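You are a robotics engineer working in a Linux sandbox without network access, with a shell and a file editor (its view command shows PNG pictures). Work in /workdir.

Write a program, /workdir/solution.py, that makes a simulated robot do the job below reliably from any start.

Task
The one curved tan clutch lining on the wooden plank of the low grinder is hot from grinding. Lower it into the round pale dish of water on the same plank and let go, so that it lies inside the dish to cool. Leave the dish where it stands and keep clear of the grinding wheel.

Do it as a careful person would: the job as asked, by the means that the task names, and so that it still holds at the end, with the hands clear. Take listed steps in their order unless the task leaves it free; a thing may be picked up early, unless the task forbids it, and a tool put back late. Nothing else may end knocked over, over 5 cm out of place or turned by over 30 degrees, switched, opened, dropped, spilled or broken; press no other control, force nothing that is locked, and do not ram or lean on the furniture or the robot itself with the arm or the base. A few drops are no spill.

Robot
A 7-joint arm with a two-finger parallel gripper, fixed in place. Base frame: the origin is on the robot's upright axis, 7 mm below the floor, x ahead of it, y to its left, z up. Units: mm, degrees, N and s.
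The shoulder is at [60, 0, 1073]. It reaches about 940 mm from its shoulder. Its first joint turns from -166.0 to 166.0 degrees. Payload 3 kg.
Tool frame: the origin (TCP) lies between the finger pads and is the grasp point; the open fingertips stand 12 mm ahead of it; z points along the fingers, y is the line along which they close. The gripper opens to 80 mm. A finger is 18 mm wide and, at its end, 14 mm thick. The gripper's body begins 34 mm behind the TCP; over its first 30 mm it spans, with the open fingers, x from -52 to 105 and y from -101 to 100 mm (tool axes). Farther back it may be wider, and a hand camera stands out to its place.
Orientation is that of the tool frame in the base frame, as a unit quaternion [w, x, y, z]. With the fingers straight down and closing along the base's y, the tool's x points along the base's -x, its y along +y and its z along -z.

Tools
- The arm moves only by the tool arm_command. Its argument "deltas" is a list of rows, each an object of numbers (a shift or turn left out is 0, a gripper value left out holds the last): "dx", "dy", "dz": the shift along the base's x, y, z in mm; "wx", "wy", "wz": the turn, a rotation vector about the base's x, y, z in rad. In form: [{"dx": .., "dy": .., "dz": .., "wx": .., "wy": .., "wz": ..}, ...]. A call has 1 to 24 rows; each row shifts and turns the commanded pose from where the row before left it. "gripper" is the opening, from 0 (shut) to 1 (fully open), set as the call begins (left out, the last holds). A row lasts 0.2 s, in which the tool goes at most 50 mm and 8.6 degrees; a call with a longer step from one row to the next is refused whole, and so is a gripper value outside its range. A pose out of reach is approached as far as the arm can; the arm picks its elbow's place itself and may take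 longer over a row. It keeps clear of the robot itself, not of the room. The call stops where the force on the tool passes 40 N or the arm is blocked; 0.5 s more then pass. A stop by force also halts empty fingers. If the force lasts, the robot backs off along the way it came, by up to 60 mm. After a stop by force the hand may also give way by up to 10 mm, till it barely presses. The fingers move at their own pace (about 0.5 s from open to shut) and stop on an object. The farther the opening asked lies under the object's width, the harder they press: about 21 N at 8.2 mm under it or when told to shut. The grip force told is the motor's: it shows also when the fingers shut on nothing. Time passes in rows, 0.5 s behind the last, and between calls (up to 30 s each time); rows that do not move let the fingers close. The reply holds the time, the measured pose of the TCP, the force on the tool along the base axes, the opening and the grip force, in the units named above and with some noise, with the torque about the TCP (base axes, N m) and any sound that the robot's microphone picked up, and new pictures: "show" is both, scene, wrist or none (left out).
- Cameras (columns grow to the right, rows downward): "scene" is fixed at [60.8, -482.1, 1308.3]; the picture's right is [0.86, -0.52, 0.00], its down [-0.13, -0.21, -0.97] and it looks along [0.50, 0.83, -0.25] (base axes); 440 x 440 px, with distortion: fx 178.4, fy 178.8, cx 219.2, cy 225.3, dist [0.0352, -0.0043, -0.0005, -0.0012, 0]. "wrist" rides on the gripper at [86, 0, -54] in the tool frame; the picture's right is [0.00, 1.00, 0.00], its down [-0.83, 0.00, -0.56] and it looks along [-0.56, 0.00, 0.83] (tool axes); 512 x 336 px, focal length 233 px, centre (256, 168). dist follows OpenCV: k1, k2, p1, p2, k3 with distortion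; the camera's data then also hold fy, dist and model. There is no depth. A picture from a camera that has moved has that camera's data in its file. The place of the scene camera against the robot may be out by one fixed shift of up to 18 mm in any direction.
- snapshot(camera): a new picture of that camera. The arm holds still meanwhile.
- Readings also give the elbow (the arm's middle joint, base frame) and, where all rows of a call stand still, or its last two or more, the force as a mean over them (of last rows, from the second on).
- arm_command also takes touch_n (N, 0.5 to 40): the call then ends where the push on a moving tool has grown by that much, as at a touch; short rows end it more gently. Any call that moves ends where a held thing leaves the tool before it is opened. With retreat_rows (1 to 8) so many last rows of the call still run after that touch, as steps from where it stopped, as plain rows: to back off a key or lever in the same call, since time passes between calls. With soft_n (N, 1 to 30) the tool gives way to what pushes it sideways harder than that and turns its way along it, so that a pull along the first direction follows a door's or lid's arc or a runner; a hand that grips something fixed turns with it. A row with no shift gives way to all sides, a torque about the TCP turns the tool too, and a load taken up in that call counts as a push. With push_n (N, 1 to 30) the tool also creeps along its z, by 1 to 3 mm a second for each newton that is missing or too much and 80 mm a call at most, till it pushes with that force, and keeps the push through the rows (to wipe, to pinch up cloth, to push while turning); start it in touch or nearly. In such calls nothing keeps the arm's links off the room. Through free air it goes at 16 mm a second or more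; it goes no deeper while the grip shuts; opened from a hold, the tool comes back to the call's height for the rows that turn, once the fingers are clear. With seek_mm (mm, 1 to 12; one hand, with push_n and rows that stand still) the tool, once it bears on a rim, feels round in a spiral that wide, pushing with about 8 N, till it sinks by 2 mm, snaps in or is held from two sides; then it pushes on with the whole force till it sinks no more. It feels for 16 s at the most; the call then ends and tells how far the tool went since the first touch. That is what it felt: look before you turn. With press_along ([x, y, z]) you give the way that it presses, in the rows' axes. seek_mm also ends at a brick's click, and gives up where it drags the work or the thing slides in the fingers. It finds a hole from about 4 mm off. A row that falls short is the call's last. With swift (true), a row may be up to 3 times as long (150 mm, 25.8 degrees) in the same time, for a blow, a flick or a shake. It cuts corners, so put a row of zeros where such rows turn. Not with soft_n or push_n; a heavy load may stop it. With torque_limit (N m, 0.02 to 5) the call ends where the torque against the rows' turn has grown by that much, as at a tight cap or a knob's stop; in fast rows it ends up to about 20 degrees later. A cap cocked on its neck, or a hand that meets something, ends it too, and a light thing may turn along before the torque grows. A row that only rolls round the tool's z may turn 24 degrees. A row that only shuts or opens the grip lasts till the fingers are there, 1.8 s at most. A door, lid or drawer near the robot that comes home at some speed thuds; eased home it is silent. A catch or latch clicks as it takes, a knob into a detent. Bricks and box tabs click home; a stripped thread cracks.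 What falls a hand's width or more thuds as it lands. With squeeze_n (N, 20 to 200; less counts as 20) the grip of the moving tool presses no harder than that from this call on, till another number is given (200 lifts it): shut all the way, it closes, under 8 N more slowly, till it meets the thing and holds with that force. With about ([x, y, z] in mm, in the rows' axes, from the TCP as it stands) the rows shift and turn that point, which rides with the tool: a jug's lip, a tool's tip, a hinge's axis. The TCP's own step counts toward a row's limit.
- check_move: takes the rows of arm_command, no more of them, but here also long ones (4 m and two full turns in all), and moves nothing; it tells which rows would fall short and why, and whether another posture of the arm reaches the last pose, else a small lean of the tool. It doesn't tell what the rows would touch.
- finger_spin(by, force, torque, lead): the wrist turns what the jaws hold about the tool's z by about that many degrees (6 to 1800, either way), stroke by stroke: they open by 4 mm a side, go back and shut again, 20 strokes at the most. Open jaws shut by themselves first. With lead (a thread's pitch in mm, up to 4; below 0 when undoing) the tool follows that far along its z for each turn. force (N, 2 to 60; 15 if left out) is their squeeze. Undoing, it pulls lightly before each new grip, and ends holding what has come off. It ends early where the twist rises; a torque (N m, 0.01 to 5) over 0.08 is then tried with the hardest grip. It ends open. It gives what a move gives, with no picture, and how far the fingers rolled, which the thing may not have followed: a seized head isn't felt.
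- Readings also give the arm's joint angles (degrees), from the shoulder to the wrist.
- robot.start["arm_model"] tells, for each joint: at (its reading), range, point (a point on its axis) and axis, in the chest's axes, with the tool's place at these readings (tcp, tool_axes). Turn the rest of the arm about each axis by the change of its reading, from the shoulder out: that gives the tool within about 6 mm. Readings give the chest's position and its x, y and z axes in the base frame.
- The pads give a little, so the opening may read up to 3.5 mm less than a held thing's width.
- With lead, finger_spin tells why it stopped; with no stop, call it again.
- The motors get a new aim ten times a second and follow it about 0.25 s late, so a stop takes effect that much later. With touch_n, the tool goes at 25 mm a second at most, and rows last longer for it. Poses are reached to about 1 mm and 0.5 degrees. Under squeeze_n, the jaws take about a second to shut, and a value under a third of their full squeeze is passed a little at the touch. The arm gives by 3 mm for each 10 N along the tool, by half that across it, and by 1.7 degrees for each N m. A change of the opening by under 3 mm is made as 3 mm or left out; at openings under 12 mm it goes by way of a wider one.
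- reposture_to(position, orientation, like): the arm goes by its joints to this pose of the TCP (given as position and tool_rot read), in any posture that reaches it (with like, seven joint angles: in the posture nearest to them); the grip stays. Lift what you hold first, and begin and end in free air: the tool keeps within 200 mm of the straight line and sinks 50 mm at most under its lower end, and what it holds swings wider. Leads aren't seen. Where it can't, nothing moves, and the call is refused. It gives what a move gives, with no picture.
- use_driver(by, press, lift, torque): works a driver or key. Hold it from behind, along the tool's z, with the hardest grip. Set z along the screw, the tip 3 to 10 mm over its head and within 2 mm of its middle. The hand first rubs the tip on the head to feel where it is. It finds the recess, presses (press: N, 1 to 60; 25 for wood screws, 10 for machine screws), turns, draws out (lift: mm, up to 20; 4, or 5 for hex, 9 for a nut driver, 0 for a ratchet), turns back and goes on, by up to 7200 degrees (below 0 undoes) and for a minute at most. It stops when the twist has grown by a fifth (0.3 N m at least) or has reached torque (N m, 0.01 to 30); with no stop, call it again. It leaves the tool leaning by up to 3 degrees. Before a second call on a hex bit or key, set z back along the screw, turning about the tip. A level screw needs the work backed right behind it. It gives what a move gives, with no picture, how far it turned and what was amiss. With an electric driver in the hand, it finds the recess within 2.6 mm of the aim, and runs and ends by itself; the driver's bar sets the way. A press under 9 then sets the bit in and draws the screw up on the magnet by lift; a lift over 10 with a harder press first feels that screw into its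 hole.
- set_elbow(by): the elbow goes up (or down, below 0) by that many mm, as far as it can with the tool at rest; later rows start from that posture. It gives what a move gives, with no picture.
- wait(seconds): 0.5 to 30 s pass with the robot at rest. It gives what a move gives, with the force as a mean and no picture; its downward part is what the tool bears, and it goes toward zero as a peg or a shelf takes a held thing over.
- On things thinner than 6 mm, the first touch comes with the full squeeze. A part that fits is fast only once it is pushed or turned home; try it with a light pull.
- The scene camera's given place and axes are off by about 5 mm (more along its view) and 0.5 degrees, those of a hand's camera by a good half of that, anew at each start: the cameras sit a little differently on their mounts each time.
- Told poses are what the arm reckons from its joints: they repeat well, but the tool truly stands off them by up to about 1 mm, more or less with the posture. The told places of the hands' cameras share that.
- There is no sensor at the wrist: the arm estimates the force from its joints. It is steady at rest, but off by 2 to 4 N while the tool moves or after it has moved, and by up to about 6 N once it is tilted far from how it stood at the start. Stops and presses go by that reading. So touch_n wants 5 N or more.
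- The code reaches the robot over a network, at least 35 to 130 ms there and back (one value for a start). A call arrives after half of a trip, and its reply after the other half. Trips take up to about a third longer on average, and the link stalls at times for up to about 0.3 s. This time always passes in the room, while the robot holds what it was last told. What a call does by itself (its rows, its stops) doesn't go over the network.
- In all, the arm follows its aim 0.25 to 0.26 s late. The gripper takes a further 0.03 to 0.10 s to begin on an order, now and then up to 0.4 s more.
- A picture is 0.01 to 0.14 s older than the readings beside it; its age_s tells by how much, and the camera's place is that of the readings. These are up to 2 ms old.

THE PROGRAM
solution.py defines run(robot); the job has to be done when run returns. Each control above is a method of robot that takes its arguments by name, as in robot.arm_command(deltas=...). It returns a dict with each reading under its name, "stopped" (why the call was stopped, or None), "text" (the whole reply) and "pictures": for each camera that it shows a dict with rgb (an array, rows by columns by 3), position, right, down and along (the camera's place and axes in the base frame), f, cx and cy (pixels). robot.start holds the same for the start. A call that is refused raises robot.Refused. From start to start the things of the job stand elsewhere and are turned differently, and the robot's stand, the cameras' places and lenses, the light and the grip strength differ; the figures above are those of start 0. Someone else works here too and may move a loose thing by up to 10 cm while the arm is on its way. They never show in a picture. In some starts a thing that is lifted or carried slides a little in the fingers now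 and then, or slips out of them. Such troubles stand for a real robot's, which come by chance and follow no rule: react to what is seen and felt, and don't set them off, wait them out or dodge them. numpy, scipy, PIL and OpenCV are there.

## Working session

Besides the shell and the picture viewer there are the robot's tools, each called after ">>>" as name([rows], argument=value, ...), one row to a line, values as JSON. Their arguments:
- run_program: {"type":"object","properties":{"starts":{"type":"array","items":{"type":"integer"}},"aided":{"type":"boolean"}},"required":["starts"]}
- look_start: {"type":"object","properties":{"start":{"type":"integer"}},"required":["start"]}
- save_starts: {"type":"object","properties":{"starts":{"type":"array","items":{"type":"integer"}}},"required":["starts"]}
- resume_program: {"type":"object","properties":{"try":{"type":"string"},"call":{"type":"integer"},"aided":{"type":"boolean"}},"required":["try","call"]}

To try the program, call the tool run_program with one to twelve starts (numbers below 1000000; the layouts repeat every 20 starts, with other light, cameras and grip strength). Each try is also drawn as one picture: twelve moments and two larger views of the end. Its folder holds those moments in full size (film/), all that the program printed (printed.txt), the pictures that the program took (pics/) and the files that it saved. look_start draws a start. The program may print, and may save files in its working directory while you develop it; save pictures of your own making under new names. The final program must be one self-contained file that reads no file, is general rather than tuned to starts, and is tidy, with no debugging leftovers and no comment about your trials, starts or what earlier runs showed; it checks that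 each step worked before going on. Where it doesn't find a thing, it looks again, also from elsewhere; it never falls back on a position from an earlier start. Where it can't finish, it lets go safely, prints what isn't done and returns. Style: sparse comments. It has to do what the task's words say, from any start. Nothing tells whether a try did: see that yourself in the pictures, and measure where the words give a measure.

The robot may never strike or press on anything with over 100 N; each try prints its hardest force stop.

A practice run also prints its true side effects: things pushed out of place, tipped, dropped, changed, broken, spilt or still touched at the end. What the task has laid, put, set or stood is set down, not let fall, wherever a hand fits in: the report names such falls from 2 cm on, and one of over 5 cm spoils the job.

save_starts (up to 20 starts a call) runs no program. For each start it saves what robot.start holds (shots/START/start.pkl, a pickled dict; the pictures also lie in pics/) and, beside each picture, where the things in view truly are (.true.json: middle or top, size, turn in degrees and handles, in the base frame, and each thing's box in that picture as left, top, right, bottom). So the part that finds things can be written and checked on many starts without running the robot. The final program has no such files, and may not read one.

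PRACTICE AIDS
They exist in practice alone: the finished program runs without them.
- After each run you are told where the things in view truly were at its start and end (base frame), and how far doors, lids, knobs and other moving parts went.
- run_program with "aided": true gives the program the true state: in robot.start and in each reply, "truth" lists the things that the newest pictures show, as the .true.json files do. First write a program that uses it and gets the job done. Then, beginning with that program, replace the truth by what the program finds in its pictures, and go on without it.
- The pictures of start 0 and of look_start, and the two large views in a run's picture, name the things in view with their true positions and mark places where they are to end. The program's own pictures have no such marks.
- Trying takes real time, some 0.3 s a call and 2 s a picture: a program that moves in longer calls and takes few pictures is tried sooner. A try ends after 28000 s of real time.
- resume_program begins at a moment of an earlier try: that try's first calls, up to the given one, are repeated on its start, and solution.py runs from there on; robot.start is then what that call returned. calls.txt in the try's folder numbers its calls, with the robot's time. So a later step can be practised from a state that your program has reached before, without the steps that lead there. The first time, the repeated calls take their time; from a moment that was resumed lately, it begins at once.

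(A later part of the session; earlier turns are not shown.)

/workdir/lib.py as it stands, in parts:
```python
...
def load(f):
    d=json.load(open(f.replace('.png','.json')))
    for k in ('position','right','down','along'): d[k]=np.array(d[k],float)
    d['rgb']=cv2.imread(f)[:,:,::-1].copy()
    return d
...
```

```bash
cd /workdir && ls runs | tail -20 && python show.py 'runs/015_start134' v; cat runs/015_start134/printed.txt; ls runs/015_start134 runs/015_start134/pics; cat dbg.py
```

```text
014_start116
014_start117
014_start118
014_start119
014_start4244
014_start500121
014_start730042
014_start99123
015_start120
015_start121
015_start122
015_start123
015_start124
015_start125
015_start126
015_start127
015_start128
015_start129
015_start130
015_start134
start134 
  t2.8 {'deltas': 10} [-184.3 -208.5  360.7] F[-1.8, -0.3, 0.1] g80.0  
  t5.7 {'deltas': 8} [-161.9   74.5  248. ] F[-1.8, -2.3, 0.0] g80.0  
  t8.1 {'deltas': 7} [-149.1  -64.1  245.2] F[-2.3, -2.8, 0.0] g80.0  D(-120,70) L- 
  t10.2 {'deltas': 4} [-121.7  -35.7  139.1] F[-0.7, -1.6, 0.4] g80.0  D(-122,69) L(-29,12,58|0.57) grasp-None 0s gra(58, 0, -35) z15.0 w27 d7 sli(45, 33, -47) z49.6 w7 d8 3s 
  t15.9 {'deltas': 7} [-93.1 -58.4 107.8] F[-2.0, -3.8, -0.7] g80.0  
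  t16.9 {'deltas': 2, 'gripper': 1.0} [-94.  -58.6 107.7] F[-1.5, -3.7, -0.7] g80.0  L- 
  t19.1 {'deltas': 7} [-120.9  -37.   139.1] F[-0.8, -3.0, -1.8] g80.0  D(-122,69) L(-30,12,59|0.53) grasp-None 0s gra(59, 0, -35) z15.0 w26 d7 sli(45, 32, -47) z49.6 w7 d8 3s 
  t24.7 {'deltas': 7} [-93.4 -56.8 107.1] F[-1.9, -3.4, 1.0] g80.0  
  t25.8 {'deltas': 2, 'gripper': 1.0} [-93.7 -56.8 106.6] F[-1.8, -3.1, 0.9] g80.0  L- 
  t30.4 {'deltas': 19, 'touch_n': 7} [-71.8  13.5  53.8] F[-4.1, -2.8, 0.4] g80.0  
  t32.9 {'deltas': 9, 'touch_n': 5} [-67.8  20.   49.4] F[-2.1, -2.6, -1.1] g80.0  
  t34.2 {'deltas': 8, 'touch_n': 5} [-66.7  20.   49.1] F[-1.2, -3.2, 0.5] g80.0 stopped in row 3: the force on the tool changed by as much as was asked; the commanded pos 
  t38.6 {'deltas': 19, 'push_n': 6, 'press_along': [0, 0, -1]} [-117.   -31.8   39.6] F[1.2, 0.1, 5.0] g79.4  
  t39.4 {'deltas': 1} [-119.5  -32.6   42.4] F[-3.2, -1.8, -0.8] g80.0  
  t41.5 {'deltas': 7} [-142.2 -109.    97.8] F[-3.3, -2.3, -1.1] g80.0  
  t43.5 {'deltas': 7} [-122.   -36.5  139.4] F[-2.7, -1.8, -0.8] g80.0  D(-122,69) L(-37,8,59|0.61) grasp-None 0s gra(59, 0, -35) z15.0 w23 d6 sli(51, 33, -47) z52.4 w7 d11 3s 
  t49.0 {'deltas': 7} [-91.6 -62.2 109.7] F[-4.0, -1.8, 0.1] g80.0  
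  t50.0 {'deltas': 2, 'gripper': 1.0} [-91.9 -61.9 109.9] F[-3.0, -2.0, 0.3] g80.0  L- 
  t52.4 {'deltas': 8} [-146.1   22.6  155.7] F[0.2, -2.8, -1.7] g80.0  D(-123,70) L- 
  t55.0 {'deltas': 8} [ -87.3 -103.8  181.3] F[-1.6, -2.4, -1.4] g80.0  D(-120,71) L(-37,6,58|0.64) grasp-None 0s gra(58, 0, -35) z15.0 w24 d7 sli(51, 33, -48) z53.1 w7 d12 2s 
  t60.2 {'deltas': 8} [-91.5 -63.9 111.4] F[-3.0, -3.1, -0.2] g80.0  
  t61.2 {'deltas': 2, 'gripper': 1.0} [-92.1 -63.9 110.9] F[-3.1, -2.4, -0.5] g80.0  L- 
  t65.8 {'deltas': 19, 'touch_n': 7} [-73.5  13.4  57.4] F[-3.7, -2.5, -0.1] g80.0  
  t68.0 {'deltas': 8, 'touch_n': 5} [-72.1  18.7  53.5] F[-2.8, -1.1, 0.7] g80.0  
  t69.8 {'deltas': 8, 'touch_n': 5} [-72.   18.8  52.5] F[-3.5, -0.7, 1.0] g79.7 stopped in row 6: the force on the tool changed by as much as was asked; the commanded pos 
  t74.3 {'deltas': 19, 'push_n': 6, 'press_along': [0, 0, -1]} [-126.7  -27.9   52.1] F[-1.6, -1.8, 5.1] g79.4  
  t75.2 {'deltas': 1} [-128.3  -27.3   55.9] F[-1.9, -2.7, 0.2] g80.0  
  t77.2 {'deltas': 7} [-146.6 -112.1  109.8] F[-3.2, -2.1, -1.3] g80.0  
  t81.3 {'deltas': 8} [-143.9   22.6  155.4] F[0.4, -1.5, -2.3] g80.0  D(-122,71) L(-93,-39,59|0.70) gra(59, 0, -35) z15.0 w23 d6 
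  t84.5 {'deltas': 8} [-119.5  -80.2   80. ] F[-2.3, -0.5, -1.4] g80.0  
  t85.7 {'deltas': 2, 'gripper': 0.3875} [-119.5  -80.2   80. ] F[-2.2, -0.6, -1.4] g30.7  L(-94,-41,58|0.78) 
  t89.5 {'deltas': 15, 'touch_n': 7} [-98.3 -48.   21.2] F[-1.1, -1.6, -0.7] g30.7  
  t91.9 {'deltas': 9, 'touch_n': 5} [-96.3 -43.6  15.4] F[-3.2, -2.4, 1.0] g30.7  
  t93.1 {'deltas': 3, 'touch_n': 5} [-95.6 -43.3  13.7] F[-3.3, -1.9, 2.2] g30.7  
  t94.3 {'deltas': 2, 'gripper': 0.0} [-95.5 -43.3  13.7] F[-4.3, -1.8, 5.4] g19.2  
  t96.1 {'deltas': 6} [-118.9  -80.1   78.3] F[-1.8, -2.2, -0.9] g19.2  rel(30, 0, -15) z28.9 w46 
  t100.0 {'deltas': 8} [-127.5   62.1   88. ] F[0.2, 0.1, -0.6] g19.2  D(-123,70) 
  t103.8 {'deltas': 11, 'touch_n': 7} [-127.4   59.9   37.7] F[-1.1, -1.7, 2.2] g19.2  
  t106.2 {'deltas': 9, 'touch_n': 5} [-127.5   61.5   28.4] F[-1.5, -0.9, 1.3] g19.2  
  t107.4 {'deltas': 2, 'gripper': 0.425} [-127.4   61.5   28.5] F[-1.6, -1.0, 1.3] g34.2  
  t109.0 {'deltas': 5} [-127.5   61.6   88.5] F[-1.1, -2.0, -2.2] g34.2  A848 
  t110.4 {'deltas': 7} [-141.5   66.5  149.1] F[-1.0, -2.1, -1.0] g34.2 
Setback: the lining or the dish is no longer where it was seen.
Setback: the lining or the dish is no longer where it was seen.
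Done: the lining lies in the dish.
Not done: the hand is not withdrawn (the arm did not get to where it was sent).
runs/015_start134:
calls.txt
film
film.png
log.pkl
pics
printed.txt
solution.py

runs/015_start134/pics:
000_scene.json
000_scene.png
000_wrist.json
000_wrist.png
001_wrist.json
001_wrist.png
003_wrist.json
003_wrist.png
006_wrist.json
006_wrist.png
008_wrist.json
008_wrist.png
009_wrist.json
009_wrist.png
011_wrist.json
011_wrist.png
015_wrist.json
015_wrist.png
017_wrist.json
017_wrist.png
021_wrist.json
021_wrist.png
031_wrist.json
031_wrist.png
036_wrist.json
036_wrist.png
038_wrist.json
038_wrist.png
041_wrist.json
041_wrist.png
045_wrist.json
045_wrist.png
056_wrist.json
056_wrist.png
059_wrist.json
059_wrist.png
068_wrist.json
068_wrist.png
074_wrist.json
074_wrist.png


# ---- development shim
import pickle, time
_run = run
def _wrap(name):
    f = globals()[name]
    def g(*a, **k):
        t = time.process_time(); r = f(*a, **k)
        _LOG.append((name, [x for x in a if not isinstance(x, View)], r, time.process_time() - t)); return r
    globals()[name] = g
_LOG = []
for _n in ('find_wheel','find_dish','dish_has_left','find_lining','tan_area_in_dish','plan_grasp','plan_slide','plan_release','plan_route'): _wrap(_n)
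class _R:
    def __init__(s, r): s.r = r; s.start = r.start; s.Refused = r.Refused; s.last = r.start
    def snapshot(s, **k):
        o = s.r.snapshot(**k); _LOG.append(('pic', o['pictures']['wrist'], o.get('truth'), s.last['grip_width'])); return o
    def arm_command(s, **k):
        o = s.last = s.r.arm_command(**k)
        _LOG.append(('cmd', {a: (b if a != 'deltas' else len(b)) for a, b in k.items()}, {a: b for a, b in o.items() if a != 'pictures'}, 0)); return o
    def __getattr__(s, n): return getattr(s.r, n)
def _plain(x):
    if isinstance(x, (tuple, list)): return [_plain(y) for y in x]
    return x
def run(robot):
    try: _run(_R(robot))
    finally: pickle.dump(_plain(_LOG), open('log.pkl', 'wb'))
```

```bash
cd /workdir && sed -n 350,575p main.py
```

```text
        core, band = beyond < 0, (beyond > 1) & (beyond < 8)
        responses.append(cv2.filter2D(image, -1, core / core.sum() - band / band.sum()))
    return np.array(responses)


def find_lining(view, wheel, dish):
    """The tan arch on the plank, or None."""
    clear = view.free.copy()
    blank(clear, view.project(np.vstack([dish_rim(dish), dish - DISH_HEIGHT * UP + DISH_FOOT_R * ring(40)])))
    blank(clear, view.project(wheel_circle(wheel, WHEEL_R)))

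    us, vs = map(np.arange, PLANK_FROM - 36, PLANK_TO + 36, (2, 2))
    spots = grid(us, vs, [0.0]).reshape(len(us), len(vs), 3)
    pixels = view.project(from_plank(wheel, spots + 0.7 * LINING_HEIGHT * UP))
    seen = sample(clear, pixels) > 0.99
    inside = on_plank(spots)
    if np.sum(seen & inside) < 100:
        return None
    tan, light = (image - np.percentile(sample(image, pixels)[seen & inside], 30) for image in (view.tan, view.light))
    tanned = np.clip((tan - 0.08) / 0.2, 0, 1) * np.clip((light + 0.2) / 0.4, 0, 1)

    def likeness(places, margin):
        inner, outer = (view.project(lining_points(places, *lining_border(m))) for m in (-margin, margin))
        step = sample(tan, inner) - sample(tan, outer) + 0.5 * np.maximum(sample(light, inner) - sample(light, outer), 0)
        value = sample(tanned, inner) * np.tanh(step / 0.35)
        return np.where(sample(clear, inner) * sample(clear, outer) > 0.99, value, 0.15).mean(axis=-1)

    headings = np.arange(18) * np.pi / 18
    plan_view = sample(tanned * np.clip(light + 0.3, 0, 1), pixels) * seen
    responses = strip_responses(plan_view.astype(np.float32), headings, 2) * inside
    found = []
    for _ in range(4):
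        k, i, j = np.unravel_index(responses.argmax(), responses.shape)
        responses[:, length(spots - spots[i, j]) < 16] = -1
        place = np.r_[from_plank(wheel, spots[i, j]), wheel[3] + headings[k]]
        for reach, margin in ((9.0, 4.0), (3.0, 2.5), (1.2, 1.5)):
            span = np.linspace(-reach, reach, 7)
            trials = place + grid(span, span, [0.0], span / 30)
            place = trials[likeness(trials, margin).argmax()]
        found.append(Lining(place[:3], place[3], float(likeness(place, 3.0) * on_plank(to_plank(wheel, place[:3])))))
    best = max(found, key=lambda lining: lining.score)
    return best if best.score >= 0.5 else None


def tan_area_in_dish(view, dish):
    """The size in square mm of the largest tan patch in the water."""
    span = np.arange(-DISH_FLOOR_R, DISH_FLOOR_R + 1)
    spots = grid(span, span, [DISH_FLOOR + LINING_HEIGHT - DISH_HEIGHT]).reshape(len(span), len(span), 3)
    sight = view.origin - dish - spots
    at_rim = spots - sight * spots[..., 2:] / sight[..., 2:]
    pixels = view.project(dish + spots)
    seen = (length(spots[..., :2]) < DISH_FLOOR_R) & (length(at_rim) < DISH_R - 5) & view.shows(pixels)
    seen &= sample(view.grey, pixels) < 235
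    if seen.sum() < 2000:
        return 0
    warm = -sample(view.blue, pixels)
    labels, count = ndimage.label(ndimage.binary_opening(seen & (warm > np.median(warm[seen]) + 0.06), iterations=2))
    return int(np.bincount(labels.ravel())[1:].max()) if count else 0


def lining_in_dish(view, dish):
    return 0.15 < tan_area_in_dish(view, dish) / (LINING_LENGTH * LINING_WIDTH) < 1.8


# ---------------------------------------------------------------- planning

def cylinder_gap(radial, axial, radius, low, high):
    side, end = radial - radius, np.maximum(low - axial, axial - high)
    return np.where((side > 0) & (end > 0), np.sqrt(side ** 2 + end ** 2), np.maximum(side, end)).min(axis=-1)


def gaps(points, wheel, dish):
    """The least distances of the hand's points to the grinder, the dish and (without the fingers) the plank."""
    u, v, h = np.moveaxis(to_plank(wheel, points), -1, 0).astype(np.float32, order="C")
    radial = np.sqrt(v ** 2 + (h - AXLE_HEIGHT) ** 2)
    to_grinder = np.min([cylinder_gap(radial, u, *part) for part in GRINDER_PARTS], axis=0)
    dish_u, dish_v, _ = to_plank(wheel, dish).tolist()
    radius = DISH_FOOT_R + np.clip(h / DISH_HEIGHT, 0, 1) * (DISH_R - DISH_FOOT_R)
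    to_dish = cylinder_gap(np.sqrt((u - dish_u) ** 2 + (v - dish_v) ** 2), h, radius, -np.inf, DISH_HEIGHT)
    beyond_edge = np.maximum(float(PLANK_FROM[0]) - u, float(PLANK_FROM[1]) - v)
    to_wood = cylinder_gap(beyond_edge[..., :len(HAND)], h[..., :len(HAND)], 0, -np.inf, 0)
    return np.stack([to_grinder, to_dish, to_wood], axis=-1)


def crowding(found, limits):
    """0 where all gaps are as wished, over 1 where one is under the least allowed."""
    least, wished = limits
    return np.maximum((wished - found) / (wished - least), 0)


def hand_points(positions, rotations, openings, held=None):
    parts = [HAND, fingers(openings)] + ([] if held is None else [held])
    return np.concatenate([part @ np.swapaxes(rotations, 1, 2) for part in parts], axis=1) + positions[:, None]


def posture_cost(positions, rotations):
    """Grows as the arm nears full stretch; infinite out of reach or past the last joint's range."""
    axis = rotations[:, :, 2]
    back = SHOULDER - positions + WRIST_BEHIND * axis
    axial = np.sum(back * axis, axis=1)
    stretch = np.hypot(axial, length(back - axial[:, None] * axis) - WRIST_ASIDE)
    swing = wrap(np.arctan2(-rotations[:, 0, 1], rotations[:, 1, 1]) - np.arctan2(-back[:, 1], -back[:, 0]))
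    possible = (stretch < WRIST_REACH) & (swing > np.radians(-105)) & (swing < np.radians(130))
    return np.where(possible, (np.maximum(stretch - WRIST_REACH + 14, 0) / 9) ** 2, np.inf)


def cheapest(costs, positions, rotations, openings, lifts, wheel, dish, limits):
    """The index of the best pose that keeps its gaps all along its lift, or None."""
    best, best_cost = None, np.inf
    order = np.argsort(costs)
    for first in range(0, len(order), 32):
        batch = order[first:first + 32]
        if costs[batch[0]] >= best_cost:
            break
        points, total = hand_points(positions[batch], rotations[batch], openings[batch]), costs[batch]
        for part in (0.0, 0.25, 0.6, 1.0):
            tight = crowding(gaps(points + part * lifts[batch, None], wheel, dish), limits)
            total = np.maximum(total, costs[batch] + np.where(tight > 1, np.inf, 3 * tight ** 2).sum(axis=1))
            keep = total < best_cost
            batch, points, total = batch[keep], points[keep], total[keep]
        if len(batch):
            best, best_cost = batch[total.argmin()], total.min()
    return best


def plan_grasp(lining, wheel, dish):
    """A pinch across the lining; jaws set askew turn it straight as they shut."""
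    flip, skew, pitch, roll, along = grid(
        [0, np.pi], np.radians(np.arange(-45, 46, 7.5)), np.radians(np.arange(-35, 36, 7)),
        np.radians(np.arange(-9, 10, 1.5)), [-8, 0, 8]).T
    yaw = lining.heading + flip + skew
    rotations = tool_rotations(yaw, roll, pitch)
    axis, slope = rotations[:, :, 2], np.abs(rotations[:, 2, :])
    skew = np.abs(skew)
    span = (LINING_WIDTH + 18 * np.sin(skew)) / np.cos(skew)
    openings = span + 11
    tip_height = 9 * slope[:, 0] + (openings / 2 + 14) * slope[:, 1]
    grip_height = LINING_HEIGHT - 3
    positions = lining.middle + along[:, None] * turn("z", lining.heading)[:, 0] + grip_height * UP
    positions += axis * ((grip_height - tip_height) / slope[:, 2] - FINGERTIP)[:, None]
    bite = lining_top(np.abs(along) + LINING_LENGTH / 2 * np.sin(skew)) - tip_height - span / 2 * slope[:, 1]

    costs = 3.5 * skew + 3 * np.abs(pitch) + 6 * np.abs(roll) + np.abs(along) / 8 + 0.5 * np.abs(wrap(yaw - wheel[3]))
    costs += np.where(bite < 6, np.inf, (np.maximum(11 - bite, 0) / 3) ** 2) + posture_cost(positions, rotations)
    lifts = -axis * LIFT / slope[:, 2:]
    best = cheapest(costs, positions, rotations, openings, lifts, wheel, dish, GRASP_GAPS)
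    if best is None:
        return None
    pose = Pose(positions[best], rotations[best])
    return Plan(pose, shifted(pose, lifts[best]), openings[best], None)


def plan_pull(lining, hand, wheel, dish):
    """A straight shift of lining and hand to a roomy spot well on the plank, if possible one that allows a grasp."""
    heading = lining.heading - wheel[3]
    extent = np.abs(turn("z", heading)[:2, :2]) @ [LINING_LENGTH / 2, LINING_WIDTH / 2]
    spots = grid(*map(np.arange, PLANK_FROM + extent + [18, 8], PLANK_TO - extent - 18, (5, 5)), [0.0])
    start, bowl = to_plank(wheel, lining.middle), to_plank(wheel, dish) * [1, 1, 0]
    passing = length(np.linspace(start, spots, 12) - bowl).min(axis=0)
    spots = spots[(passing > min(length(start - bowl) - 3, 108)) & (length(spots - start) > 12)]
    lack = np.maximum(145 + spots[:, 0], 0) ** 2 + 4 * np.maximum(145 - length(spots - bowl), 0) ** 2
    lack += 500 * np.maximum(PLANK_FROM[1] + extent[1] + 18 - spots[:, 1], 0)
    wanted = np.minimum(gaps(hand, wheel, dish) - 0.5, SLIDE_GAPS.mean(axis=0))
    pulls = []
    for spot in spots[np.argsort(lack + 3 * length(spots - start))]:
        pull = from_plank(wheel, spot) - lining.middle
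        untried = len(pulls) < 16 and all(length(pull - other) > 9 for other in pulls)
        if untried and np.all(gaps(hand + np.linspace(0.2 * pull, pull, 5)[:, None], wheel, dish) > wanted):
            if plan_grasp(lining._replace(middle=lining.middle + pull), wheel, dish):
                return pull
            pulls.append(pull)
    return pulls[0] if pulls else None


def plan_slide(lining, wheel, dish):
    """A fingertip on the lining's back, to draw it out to where the hand fits round it."""
    def poses(options, opening):
        yaw, roll, pitch, along = options
        rotations = tool_rotations(wheel[3] + yaw, roll, pitch)
        lowest = -np.tanh(20 * rotations[:, 2, :]) * [9, 13, FINGERTIP]
        if opening:
            lowest[:, 1] = np.copysign(opening / 2 + 7, lowest[:, 1]) + lowest[:, 1] / 2
        touches = lining_points(np.r_[lining.middle, lining.heading], along, 0.0)
        lifts = rotations[:, :, 2] * (LIFT - LINING_HEIGHT / 2) / rotations[:, 2:, 2]
        return touches - np.einsum("nij,nj->ni", rotations, lowest), rotations, lifts

    def tightness(options, opening, parts):
        positions, rotations, lifts = poses(options, opening)
        points = hand_points(positions, rotations, opening)
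        found = [gaps(points + part * lifts[:, None], wheel, dish) for part in parts]
        return crowding(np.min(found, axis=0), SLIDE_GAPS)

    def cost(options, opening):
        tight = tightness(options, opening, (0.0, 0.3))
        on_slope = np.maximum(np.abs(options[3]) - 9, 0)
        awkward = [0.7, 2.0, 2.0, 0.06] @ np.abs(options) + opening / 50 + 0.5 * on_slope
        stretched = np.minimum(posture_cost(*poses(options, opening)[:2]), 500)
        return awkward + stretched + np.sum(7 * tight ** 2 + 60 * np.maximum(tight - 0.88, 0), axis=1)

    results = []
    for opening in (0.0, FULL_OPENING):
        for yaws in ((-2.1, -0.5), (-0.5, 0.5), (0.5, 2.1)):
            result = differential_evolution(cost, [yaws, (-0.7, 0.7), (-1.05, 0.7), (-22, 22)], (opening,), maxiter=40,
                                            popsize=8, seed=0, polish=False, vectorized=True, updating="deferred")
            results.append((result.fun, opening, result.x[:, None]))
    for total, opening, options in sorted(results, key=lambda result: result[0]):
        if total < 500 and tightness(options, opening, np.linspace(0, 1, 12)).max() <= 1:
            positions, rotations, lifts = poses(options, opening)
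            pull = plan_pull(lining, hand_points(positions, rotations, opening), wheel, dish)
            if pull is not None:
                pose = Pose(positions[0], rotations[0])
                return Plan(pose, shifted(pose, lifts[0]), opening, pull)
    return None


def plan_release(held, hold, wheel, dish):
    """The held lining as deep in the dish as the hand's body, which is wider than the rim, allows."""
    offsets = np.arange(-28, 29, 7)
    yaw, pitch, x, y = grid(np.radians(np.arange(-90, 91, 15)), np.radians(np.arange(-30, 31, 5)), offsets, offsets).T
    rotations = tool_rotations(wheel[3] + yaw, 0 * yaw, pitch)
    load = held @ np.swapaxes(rotations, 1, 2)
    positions = np.stack([x, y, 0 * x], axis=-1) - load.mean(axis=1) * [1, 1, 0]
    outmost = length((load + positions[:, None])[..., :2]).max(axis=1)
    fits = outmost < DISH_FLOOR_R - 3
    rotations, load, positions, outmost = rotations[fits], load[fits], positions[fits], outmost[fits]
```

```bash
cd /workdir && tail -5 runs/015_start134/calls.txt | cut -c1-600; python -c "
import pickle
L=pickle.load(open('runs/015_start134/log.pkl','rb'))
c=[x for x in L if x[0]=='cmd']
for x in c[-3:]:
    print(x[1]); print(x[2]['text']); print()
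"; cat show.py; cat mont.py
```

```text
56 106.2 s arm_command
57 107.4 s arm_command
58 109.0 s arm_command
59 109.1 s snapshot
60 110.4 s arm_command
{'deltas': 2, 'gripper': 0.425}
time: 107.4
position: [609.4, 241.5, 575.1]
tool_rot: [0.131, -0.115, 0.985, 0.015]
contact_force: [-1.6, -1.0, 1.3]
mean force: [-1.5, -1.02, 1.28]
wrist_torque: [0.2, -0.42, 0.12]
grip_width: 34.2
grasp_force: 0.1
joint angles: [13.8, 81.7, 25.8, 67.9, 117.2, -29.3, -123.4]
elbow: [366.2, 112.0, 1044.8]
joints allow a turn about the tool's z of: [270.0, -90.0]
chest position: [-0.0, -0.0, 1073.2]
chest axes: [[1.0, 0.0, 0.0], [0.0, 1.0, 0.0], [0.0, 0.0, 1.0]]

{'deltas': 5}
time: 109.0
position: [609.3, 241.6, 635.1]
tool_rot: [0.129, -0.114, 0.985, 0.014]
contact_force: [-1.1, -2.0, -2.2]
wrist_torque: [0.17, -0.21, 0.09]
grip_width: 34.2
grasp_force: 0.0
joint angles: [12.2, 72.1, 26.3, 77.0, 119.8, -30.5, -123.2]
elbow: [367.8, 104.1, 1100.1]
joints allow a turn about the tool's z of: [270.0, -90.0]
chest position: [-0.0, -0.0, 1073.2]
chest axes: [[1.0, 0.0, 0.0], [0.0, 1.0, 0.0], [0.0, 0.0, 1.0]]

{'deltas': 7}
time: 110.4
position: [597.3, 250.3, 695.7]
tool_rot: [0.101, 0.036, 0.994, 0.009]
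contact_force: [-1.0, -2.1, -1.0]
wrist_torque: [0.29, -0.2, 0.01]
grip_width: 34.2
grasp_force: 0.1
joint angles: [25.7, 63.4, 4.1, 74.5, 164.2, -32.5, -136.0]
elbow: [344.8, 143.9, 1141.0]
out of reach, approached as far as the arm can: row 3 (row 3: joint 5, 6 at its end (1 is at the shoulder); short by 11.0 mm and 3.0 degrees)
joints allow a turn about the tool's z of: [250.0, -80.0]
chest position: [-0.0, -0.0, 1073.2]
chest axes: [[1.0, 0.0001, 0.0], [-0.0001, 1.0, 0.0], [0.0, 0.0, 1.0]]

import sys,pickle,glob
from main import *
np.set_printoptions(precision=1,suppress=True,linewidth=200)
def ang(w,R): return Rotation.from_matrix(turn('z',-w[3])@np.array(R)@DOWNWARD).as_euler('ZXY',degrees=True).round()
verb=len(sys.argv)>2
for f in sorted(glob.glob(sys.argv[1]+'/log.pkl')):
    log=pickle.load(open(f,'rb'));o=[]
    w=([e[1][0] for e in log if e[0]=='find_dish']+[np.zeros(4)])[0]
    for n,a,r,t in log:
        if n=='cmd':
            if verb: o.append(f"\n  t{r['time']} {a} {to_plank(w,np.array(r['position']))} F{r['contact_force']} g{r['grip_width']} {(r['stopped'] or '')[:90]}")
            elif r['stopped']: o.append(f"STOP@{to_plank(w,np.array(r['position']))[2]:.1f}")
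            elif a.get('gripper')==0: o.append(f"g{r['grip_width']}")
        elif n=='find_lining': o.append('L-' if r is None else f"L({to_plank(w,r[0])[0]:.0f},{to_plank(w,r[0])[1]:.0f},{np.degrees(wrap(r[1]-w[3],np.pi)):.0f}|{r[2]:.2f}{'' if len(r)<4 else ' '+str(r[3])})")
        elif n=='find_dish': o.append('D-' if r is None else f"D({to_plank(w,r)[0]:.0f},{to_plank(w,r)[1]:.0f})")
        elif n=='dish_has_left' and r: o.append('LEFT')
        elif n=='tan_area_in_dish': o.append(f'A{r}')
        elif n=='find_wheel' and r is None: o.append('W-')
        elif n=='plan_route' and len(r)>1: o.append(f'via{length(r[0][0]-a[0][0]):.0f}')
        elif n in('plan_grasp','plan_slide','plan_release'):
            if r is None: o.append(f'{n[5:]}-None {t:.0f}s');continue
            g=gaps(hand_points(r[0][0][None],r[0][1][None],r[2]),w,a[-1])
            o.append(f"{n[5:8]}{tuple(int(x) for x in ang(w,r[0][1]))} z{to_plank(w,r[0][0])[2]:.1f} w{g[0,0]:.0f}"+(f" d{g[0,1]:.0f}" if n!='plan_release' else '')+(f' {t:.0f}s' if t>1.5 else ''))
    print(f.split('/')[1][4:],' '.join(o))
import cv2,numpy as np,sys,glob
def mont(ims,cols,out,labels=None):
    h=max(i.shape[0] for i in ims);w=max(i.shape[1] for i in ims)
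    ims=[cv2.copyMakeBorder(i,0,h-i.shape[0],0,w-i.shape[1],0) for i in ims]
    if labels:
        for i,l in zip(ims,labels): cv2.putText(i,str(l),(3,16),0,.55,(0,255,255),2)
    while len(ims)%cols: ims.append(ims[0]*0)
    cv2.imwrite(out,np.vstack([np.hstack(ims[i:i+cols]) for i in range(0,len(ims),cols)]))
if __name__=='__main__':
    fs=sys.argv[2:]
    mont([cv2.imread(f) for f in fs],int(sys.argv[1]),'m0.png',[f.split('/')[1][-8:]+' '+f.split('/')[-1][:3] for f in fs])
```

View /workdir/runs/015_start134/film.png

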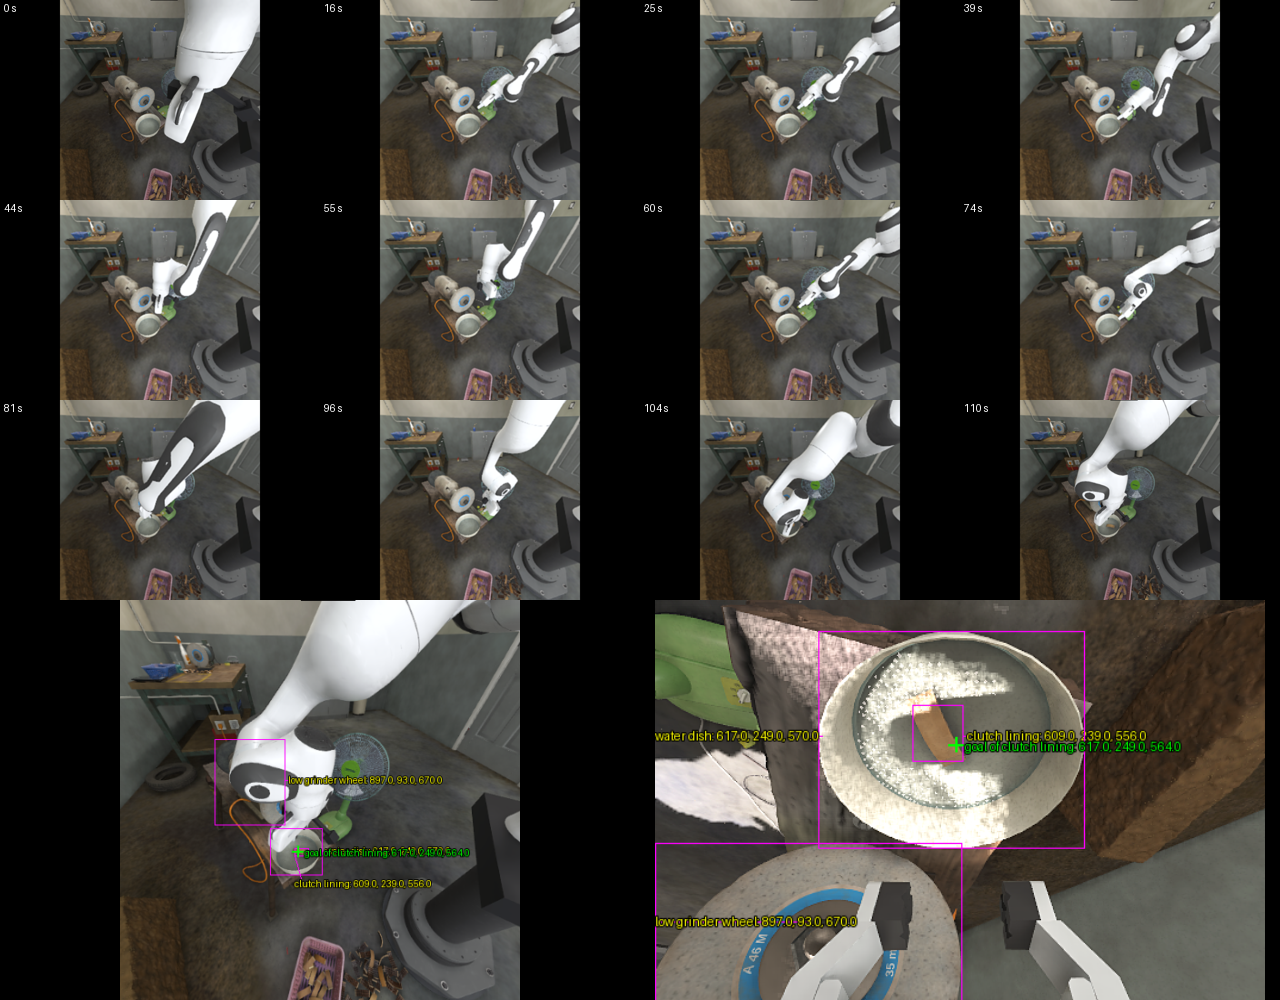

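```bash
cd /workdir && python -c "
import pickle,glob,numpy as np
L=pickle.load(open('runs/015_start134/log.pkl','rb'))
c=[x for x in L if x[0]=='cmd']
print(c[0][2].keys())
for x in c:
    r=x[2]; print(r['time'], r.get('joint angles') , r['elbow'], [l for l in r['text'].split('\n') if 'reach' in l])
print()
for f in sorted(glob.glob('runs/01[1-5]*/log.pkl')):
    L=pickle.load(open(f,'rb'))
    c=[x[2] for x in L if x[0]=='cmd']
    J=np.array([r['joint angles'] for r in c])
    print(f, J[:,4].min(),J[:,4].max(), J[:,5].min(), J[:,2].min(), J[:,2].max(), sum('out of reach' in r['text'] for r in c))
"; python -c "
import pickle
s=pickle.load(open('/workdir/shots/0/start.pkl','rb'))
print(s['arm_model'])"
```

```text
dict_keys(['stopped', 'text', 'time', 'position', 'tool_rot', 'contact_force', 'wrist_torque', 'grip_width', 'grasp_force', 'joint angles', 'elbow', "joints allow a turn about the tool's z of", 'chest position', 'chest axes'])
2.8 [19.3, -7.4, -24.3, 164.1, -20.0, 3.5, 14.6] [103.0, -21.1, 1396.1] []
5.7 [34.6, 31.7, -7.0, 120.7, -0.3, 25.7, 62.3] [260.0, 126.0, 1299.0] []
8.1 [4.5, 24.2, 8.0, 138.2, -10.7, 11.9, -0.5] [261.9, 26.9, 1328.0] []
10.2 [9.7, 44.3, 4.1, 121.6, -11.7, 12.6, 2.3] [335.1, 52.9, 1242.1] []
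15.9 [-55.7, 88.9, 43.0, 119.7, -40.2, -15.7, -24.1] [285.0, -229.8, 1019.1] []
16.9 [-55.8, 88.9, 43.0, 119.8, -40.2, -15.7, -24.1] [285.0, -231.0, 1019.1] []
19.1 [10.0, 44.3, 3.9, 121.8, -9.7, 12.1, 0.1] [334.1, 53.9, 1242.2] []
24.7 [-55.2, 88.1, 43.4, 120.1, -36.9, -14.7, -26.9] [288.1, -229.1, 1023.7] []
25.8 [-55.3, 88.3, 43.5, 120.0, -37.0, -14.7, -27.0] [287.0, -229.0, 1021.9] []
30.4 [-40.1, 98.2, 39.9, 96.2, -64.1, -15.9, 4.9] [326.1, -154.8, 965.0] []
32.9 [-30.8, 96.8, 32.8, 81.3, -93.6, -22.1, 44.1] [345.0, -117.9, 967.1] []
34.2 [-30.5, 96.7, 32.6, 80.9, -93.7, -22.4, 44.7] [346.0, -117.1, 966.9] []
38.6 [-36.0, 92.2, 27.2, 100.0, -72.1, -29.5, 17.1] [335.0, -154.0, 987.9] []
39.4 [-37.2, 91.6, 28.0, 102.2, -69.8, -28.4, 14.7] [334.0, -158.9, 992.1] []
41.5 [-55.9, 83.7, 31.1, 121.1, -69.9, -23.3, 3.6] [275.9, -243.1, 1038.0] []
43.5 [1.7, 45.2, 10.0, 120.7, -27.5, 14.4, 13.2] [341.1, 22.9, 1237.7] []
49.0 [-61.4, 92.5, 45.7, 117.2, -50.8, -4.8, -21.7] [262.0, -247.0, 1001.1] []
50.0 [-61.5, 92.6, 45.7, 117.3, -50.8, -4.8, -21.7] [261.0, -247.2, 1001.1] []
52.4 [21.4, 42.8, 0.4, 119.0, -0.2, 18.4, 30.0] [316.1, 101.0, 1249.0] []
55.0 [-16.6, 40.2, 18.5, 127.1, -23.1, 9.5, -33.6] [320.0, -50.2, 1263.8] []
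60.2 [-60.8, 90.3, 48.6, 121.5, -22.1, -6.9, -46.8] [267.9, -246.0, 1017.0] []
61.2 [-60.8, 90.3, 48.5, 121.6, -22.1, -6.9, -46.8] [267.9, -246.0, 1017.0] []
65.8 [-46.1, 99.0, 57.3, 104.2, 30.7, -6.8, -95.5] [322.0, -172.0, 978.9] []
68.0 [-44.3, 98.5, 56.7, 102.7, 30.9, -6.0, -94.4] [327.2, -164.1, 981.9] []
69.8 [-43.9, 98.5, 57.2, 101.9, 35.7, -6.0, -99.3] [328.8, -162.1, 982.0] []
74.3 [-54.6, 100.6, 59.9, 107.1, 72.4, -9.5, -142.4] [294.1, -206.0, 974.0] []
75.2 [-53.3, 98.7, 59.5, 105.5, 82.9, -8.2, -150.7] [300.1, -202.9, 983.9] []
77.2 [-58.8, 75.1, 50.9, 122.3, 87.7, 7.0, -143.9] [280.0, -238.8, 1104.2] []
81.3 [56.2, 50.6, -30.5, 114.5, 51.9, 30.1, -4.7] [255.8, 216.8, 1218.9] []
84.5 [29.9, 54.5, -17.2, 116.7, 133.8, 34.9, -150.2] [335.0, 130.0, 1193.0] []
85.7 [29.9, 54.5, -17.2, 116.7, 133.8, 34.9, -150.2] [335.0, 130.0, 1193.0] []
89.5 [30.1, 66.3, -15.7, 102.8, 134.6, 32.4, -146.6] [349.0, 142.1, 1128.1] []
91.9 [30.2, 67.5, -15.5, 101.1, 134.6, 32.1, -146.1] [349.7, 143.0, 1120.0] []
93.1 [30.2, 67.8, -15.5, 100.8, 134.7, 32.0, -146.0] [349.9, 142.9, 1119.2] []
94.3 [30.2, 67.8, -15.5, 100.8, 134.7, 32.1, -146.1] [349.9, 142.9, 1119.2] []
96.1 [29.1, 54.7, -16.6, 116.3, 133.0, 34.6, -149.7] [337.0, 127.0, 1191.0] []
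100.0 [9.1, 73.6, 31.1, 77.8, 112.9, -32.9, -120.1] [372.0, 92.8, 1093.8] []
103.8 [12.5, 80.0, 27.1, 71.1, 113.9, -29.5, -120.5] [368.0, 106.9, 1056.0] []
106.2 [13.8, 81.7, 25.8, 67.9, 117.3, -29.2, -123.4] [366.2, 112.0, 1044.8] []
107.4 [13.8, 81.7, 25.8, 67.9, 117.2, -29.3, -123.4] [366.2, 112.0, 1044.8] []
109.0 [12.2, 72.1, 26.3, 77.0, 119.8, -30.5, -123.2] [367.8, 104.1, 1100.1] []
110.4 [25.7, 63.4, 4.1, 74.5, 164.2, -32.5, -136.0] [344.8, 143.9, 1141.0] ['out of reach, approached as far as the arm can: row 3 (row 3: joint 5, 6 at its end (1 is at the shoulder); short by 11.0 mm and 3.0 degrees)']

runs/011_start10/log.pkl -33.1 13.4 -33.9 -24.2 17.4 2
runs/011_start14/log.pkl -79.5 20.6 -33.0 -25.5 43.8 0
runs/011_start20/log.pkl -19.5 160.8 3.3 -43.0 13.7 0
runs/011_start23/log.pkl -23.2 18.9 3.9 -30.0 0.5 0
runs/011_start25/log.pkl -20.4 31.9 -3.0 -24.7 9.7 0
runs/011_start26/log.pkl -17.9 -0.6 3.3 -20.4 11.3 0
runs/011_start27/log.pkl -24.3 20.3 2.5 -30.3 10.9 0
runs/011_start28/log.pkl -31.9 24.2 -4.9 -41.9 10.4 0
runs/011_start30/log.pkl -18.8 22.4 -33.8 -25.4 18.5 3
runs/011_start33/log.pkl -24.1 24.6 4.2 -30.4 2.4 0
runs/011_start5/log.pkl -25.0 18.9 -4.3 -14.7 17.9 0
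runs/011_start54/log.pkl -95.2 22.3 -32.7 -27.3 37.1 0
runs/012_start100/log.pkl -45.0 162.4 3.3 -41.7 33.8 0
runs/012_start101/log.pkl -20.5 7.4 4.1 -26.4 6.9 0
runs/012_start102/log.pkl -35.3 17.7 3.5 2.2 23.0 0
runs/012_start103/log.pkl -21.8 21.9 -27.8 -29.2 33.7 0
runs/012_start104/log.pkl -55.9 8.4 3.0 9.1 33.4 0
runs/012_start105/log.pkl -33.9 11.1 -6.4 -5.8 23.7 0
runs/012_start106/log.pkl -27.3 9.0 3.9 -36.2 2.0 0
runs/012_start107/log.pkl -26.0 22.6 3.2 -31.5 9.3 0
runs/012_start108/log.pkl -53.6 7.1 -0.8 7.8 30.9 0
runs/012_start109/log.pkl -36.4 5.4 -4.4 -17.2 17.8 0
runs/012_start110/log.pkl -20.2 48.1 -33.9 -35.0 34.0 2
runs/012_start111/log.pkl -24.8 10.1 4.3 -31.7 9.6 0
runs/013_start1/log.pkl -26.8 6.9 2.9 -10.5 23.0 0
runs/013_start11/log.pkl -27.0 12.3 -14.4 -25.6 10.8 0
runs/013_start12/log.pkl -36.8 18.0 4.0 7.6 29.2 0
runs/013_start13/log.pkl -58.1 18.9 3.5 13.6 38.4 0
runs/013_start16/log.pkl -28.2 14.9 4.4 -34.8 5.5 0
runs/013_start18/log.pkl -46.4 19.6 -7.3 -20.4 45.5 0
runs/013_start22/log.pkl -36.4 -7.4 3.2 -6.8 22.4 0
runs/013_start24/log.pkl -52.2 3.4 2.8 5.4 32.4 0
runs/013_start4/log.pkl -32.8 6.3 2.9 -10.7 22.8 0
runs/013_start5/log.pkl -37.1 19.6 -3.7 -14.7 23.0 0
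runs/013_start6/log.pkl -41.7 1.4 2.7 -8.8 48.7 0
runs/013_start8/log.pkl -24.6 18.4 -4.6 -32.3 13.6 0
runs/014_start112/log.pkl -24.6 -3.8 3.0 -9.7 19.2 0
runs/014_start113/log.pkl -47.0 15.6 3.7 12.4 36.3 0
runs/014_start114/log.pkl -96.0 28.0 -32.9 -30.9 42.9 1
runs/014_start115/log.pkl -29.9 0.1 3.0 -1.1 23.3 0
runs/014_start116/log.pkl -38.4 0.4 3.1 0.6 28.6 0
runs/014_start117/log.pkl -27.6 25.0 -4.7 -33.8 24.2 0
runs/014_start118/log.pkl -26.0 29.9 -6.9 -32.4 5.4 0
runs/014_start119/log.pkl -17.9 16.3 -6.0 -11.1 25.6 0
runs/014_start4244/log.pkl -10.0 18.6 3.3 -22.7 6.3 0
runs/014_start500121/log.pkl -21.1 -5.7 3.2 -10.5 16.7 0
runs/014_start730042/log.pkl -47.3 -0.3 3.3 0.2 27.3 0
runs/014_start99123/log.pkl -17.4 9.0 3.6 -19.9 7.3 0
runs/015_start120/log.pkl -43.5 160.7 3.1 -42.6 30.9 0
runs/015_start121/log.pkl -19.9 10.3 3.4 -26.6 4.3 0
runs/015_start122/log.pkl -52.9 5.4 2.7 3.9 30.2 0
runs/015_start123/log.pkl -15.4 10.7 -24.8 -19.3 27.9 0
runs/015_start124/log.pkl -62.0 13.5 3.1 14.8 37.1 0
runs/015_start125/log.pkl -31.9 41.6 -2.3 -38.9 3.7 0
runs/015_start126/log.pkl -19.8 5.0 3.2 -23.1 9.6 0
runs/015_start127/log.pkl -57.3 11.3 2.9 9.8 32.9 0
runs/015_start128/log.pkl -30.3 23.3 -4.5 -37.5 10.3 0
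runs/015_start129/log.pkl -22.5 18.4 -4.2 -26.7 12.4 0
runs/015_start130/log.pkl -24.0 8.0 -33.1 -21.9 20.4 2
runs/015_start134/log.pkl -93.7 164.2 -32.9 -30.5 59.9 1
{'at': [18.22, 1.15, 0.15, 142.8, -0.02, 36.05, 18.42], 'range': [[-164.0, 164.0], [-99.0, 99.0], [-164.0, 164.0], [6.0, 174.0], [-164.0, 164.0], [-33.0, 179.0], [-209.0, 119.0]], 'point': [[60.0, 0.0, 0.0], [60.0, 0.0, 0.0], [66.0, 2.0, 315.9], [144.3, 28.0, 314.3], [422.0, 120.3, 52.4], [422.0, 120.3, 52.4], [505.6, 148.0, -54.6]], 'axis': [[0.0, 0.0, 1.0], [-0.3127, 0.9499, 0.0], [0.019, 0.0063, 0.9998], [-0.3152, 0.949, 0.0001], [0.5585, 0.1856, -0.8085], [-0.3155, 0.9489, -0.0001], [0.0, -0.0001, -1.0]], 'slides': [False, False, False, False, False, False, False], 'tcp': [505.6, 148.0, -154.6], 'tool_axes': [[-1.0, 0.0006, 0.0], [0.0006, 1.0, -0.0001], [0.0, -0.0001, -1.0]]}
```

```bash
cd /workdir && python mont.py 3 runs/015_start134/pics/0{09,11,15,17,21,31,36,38,41,45,56,59}_wrist.png
```

```text
(no output)
```

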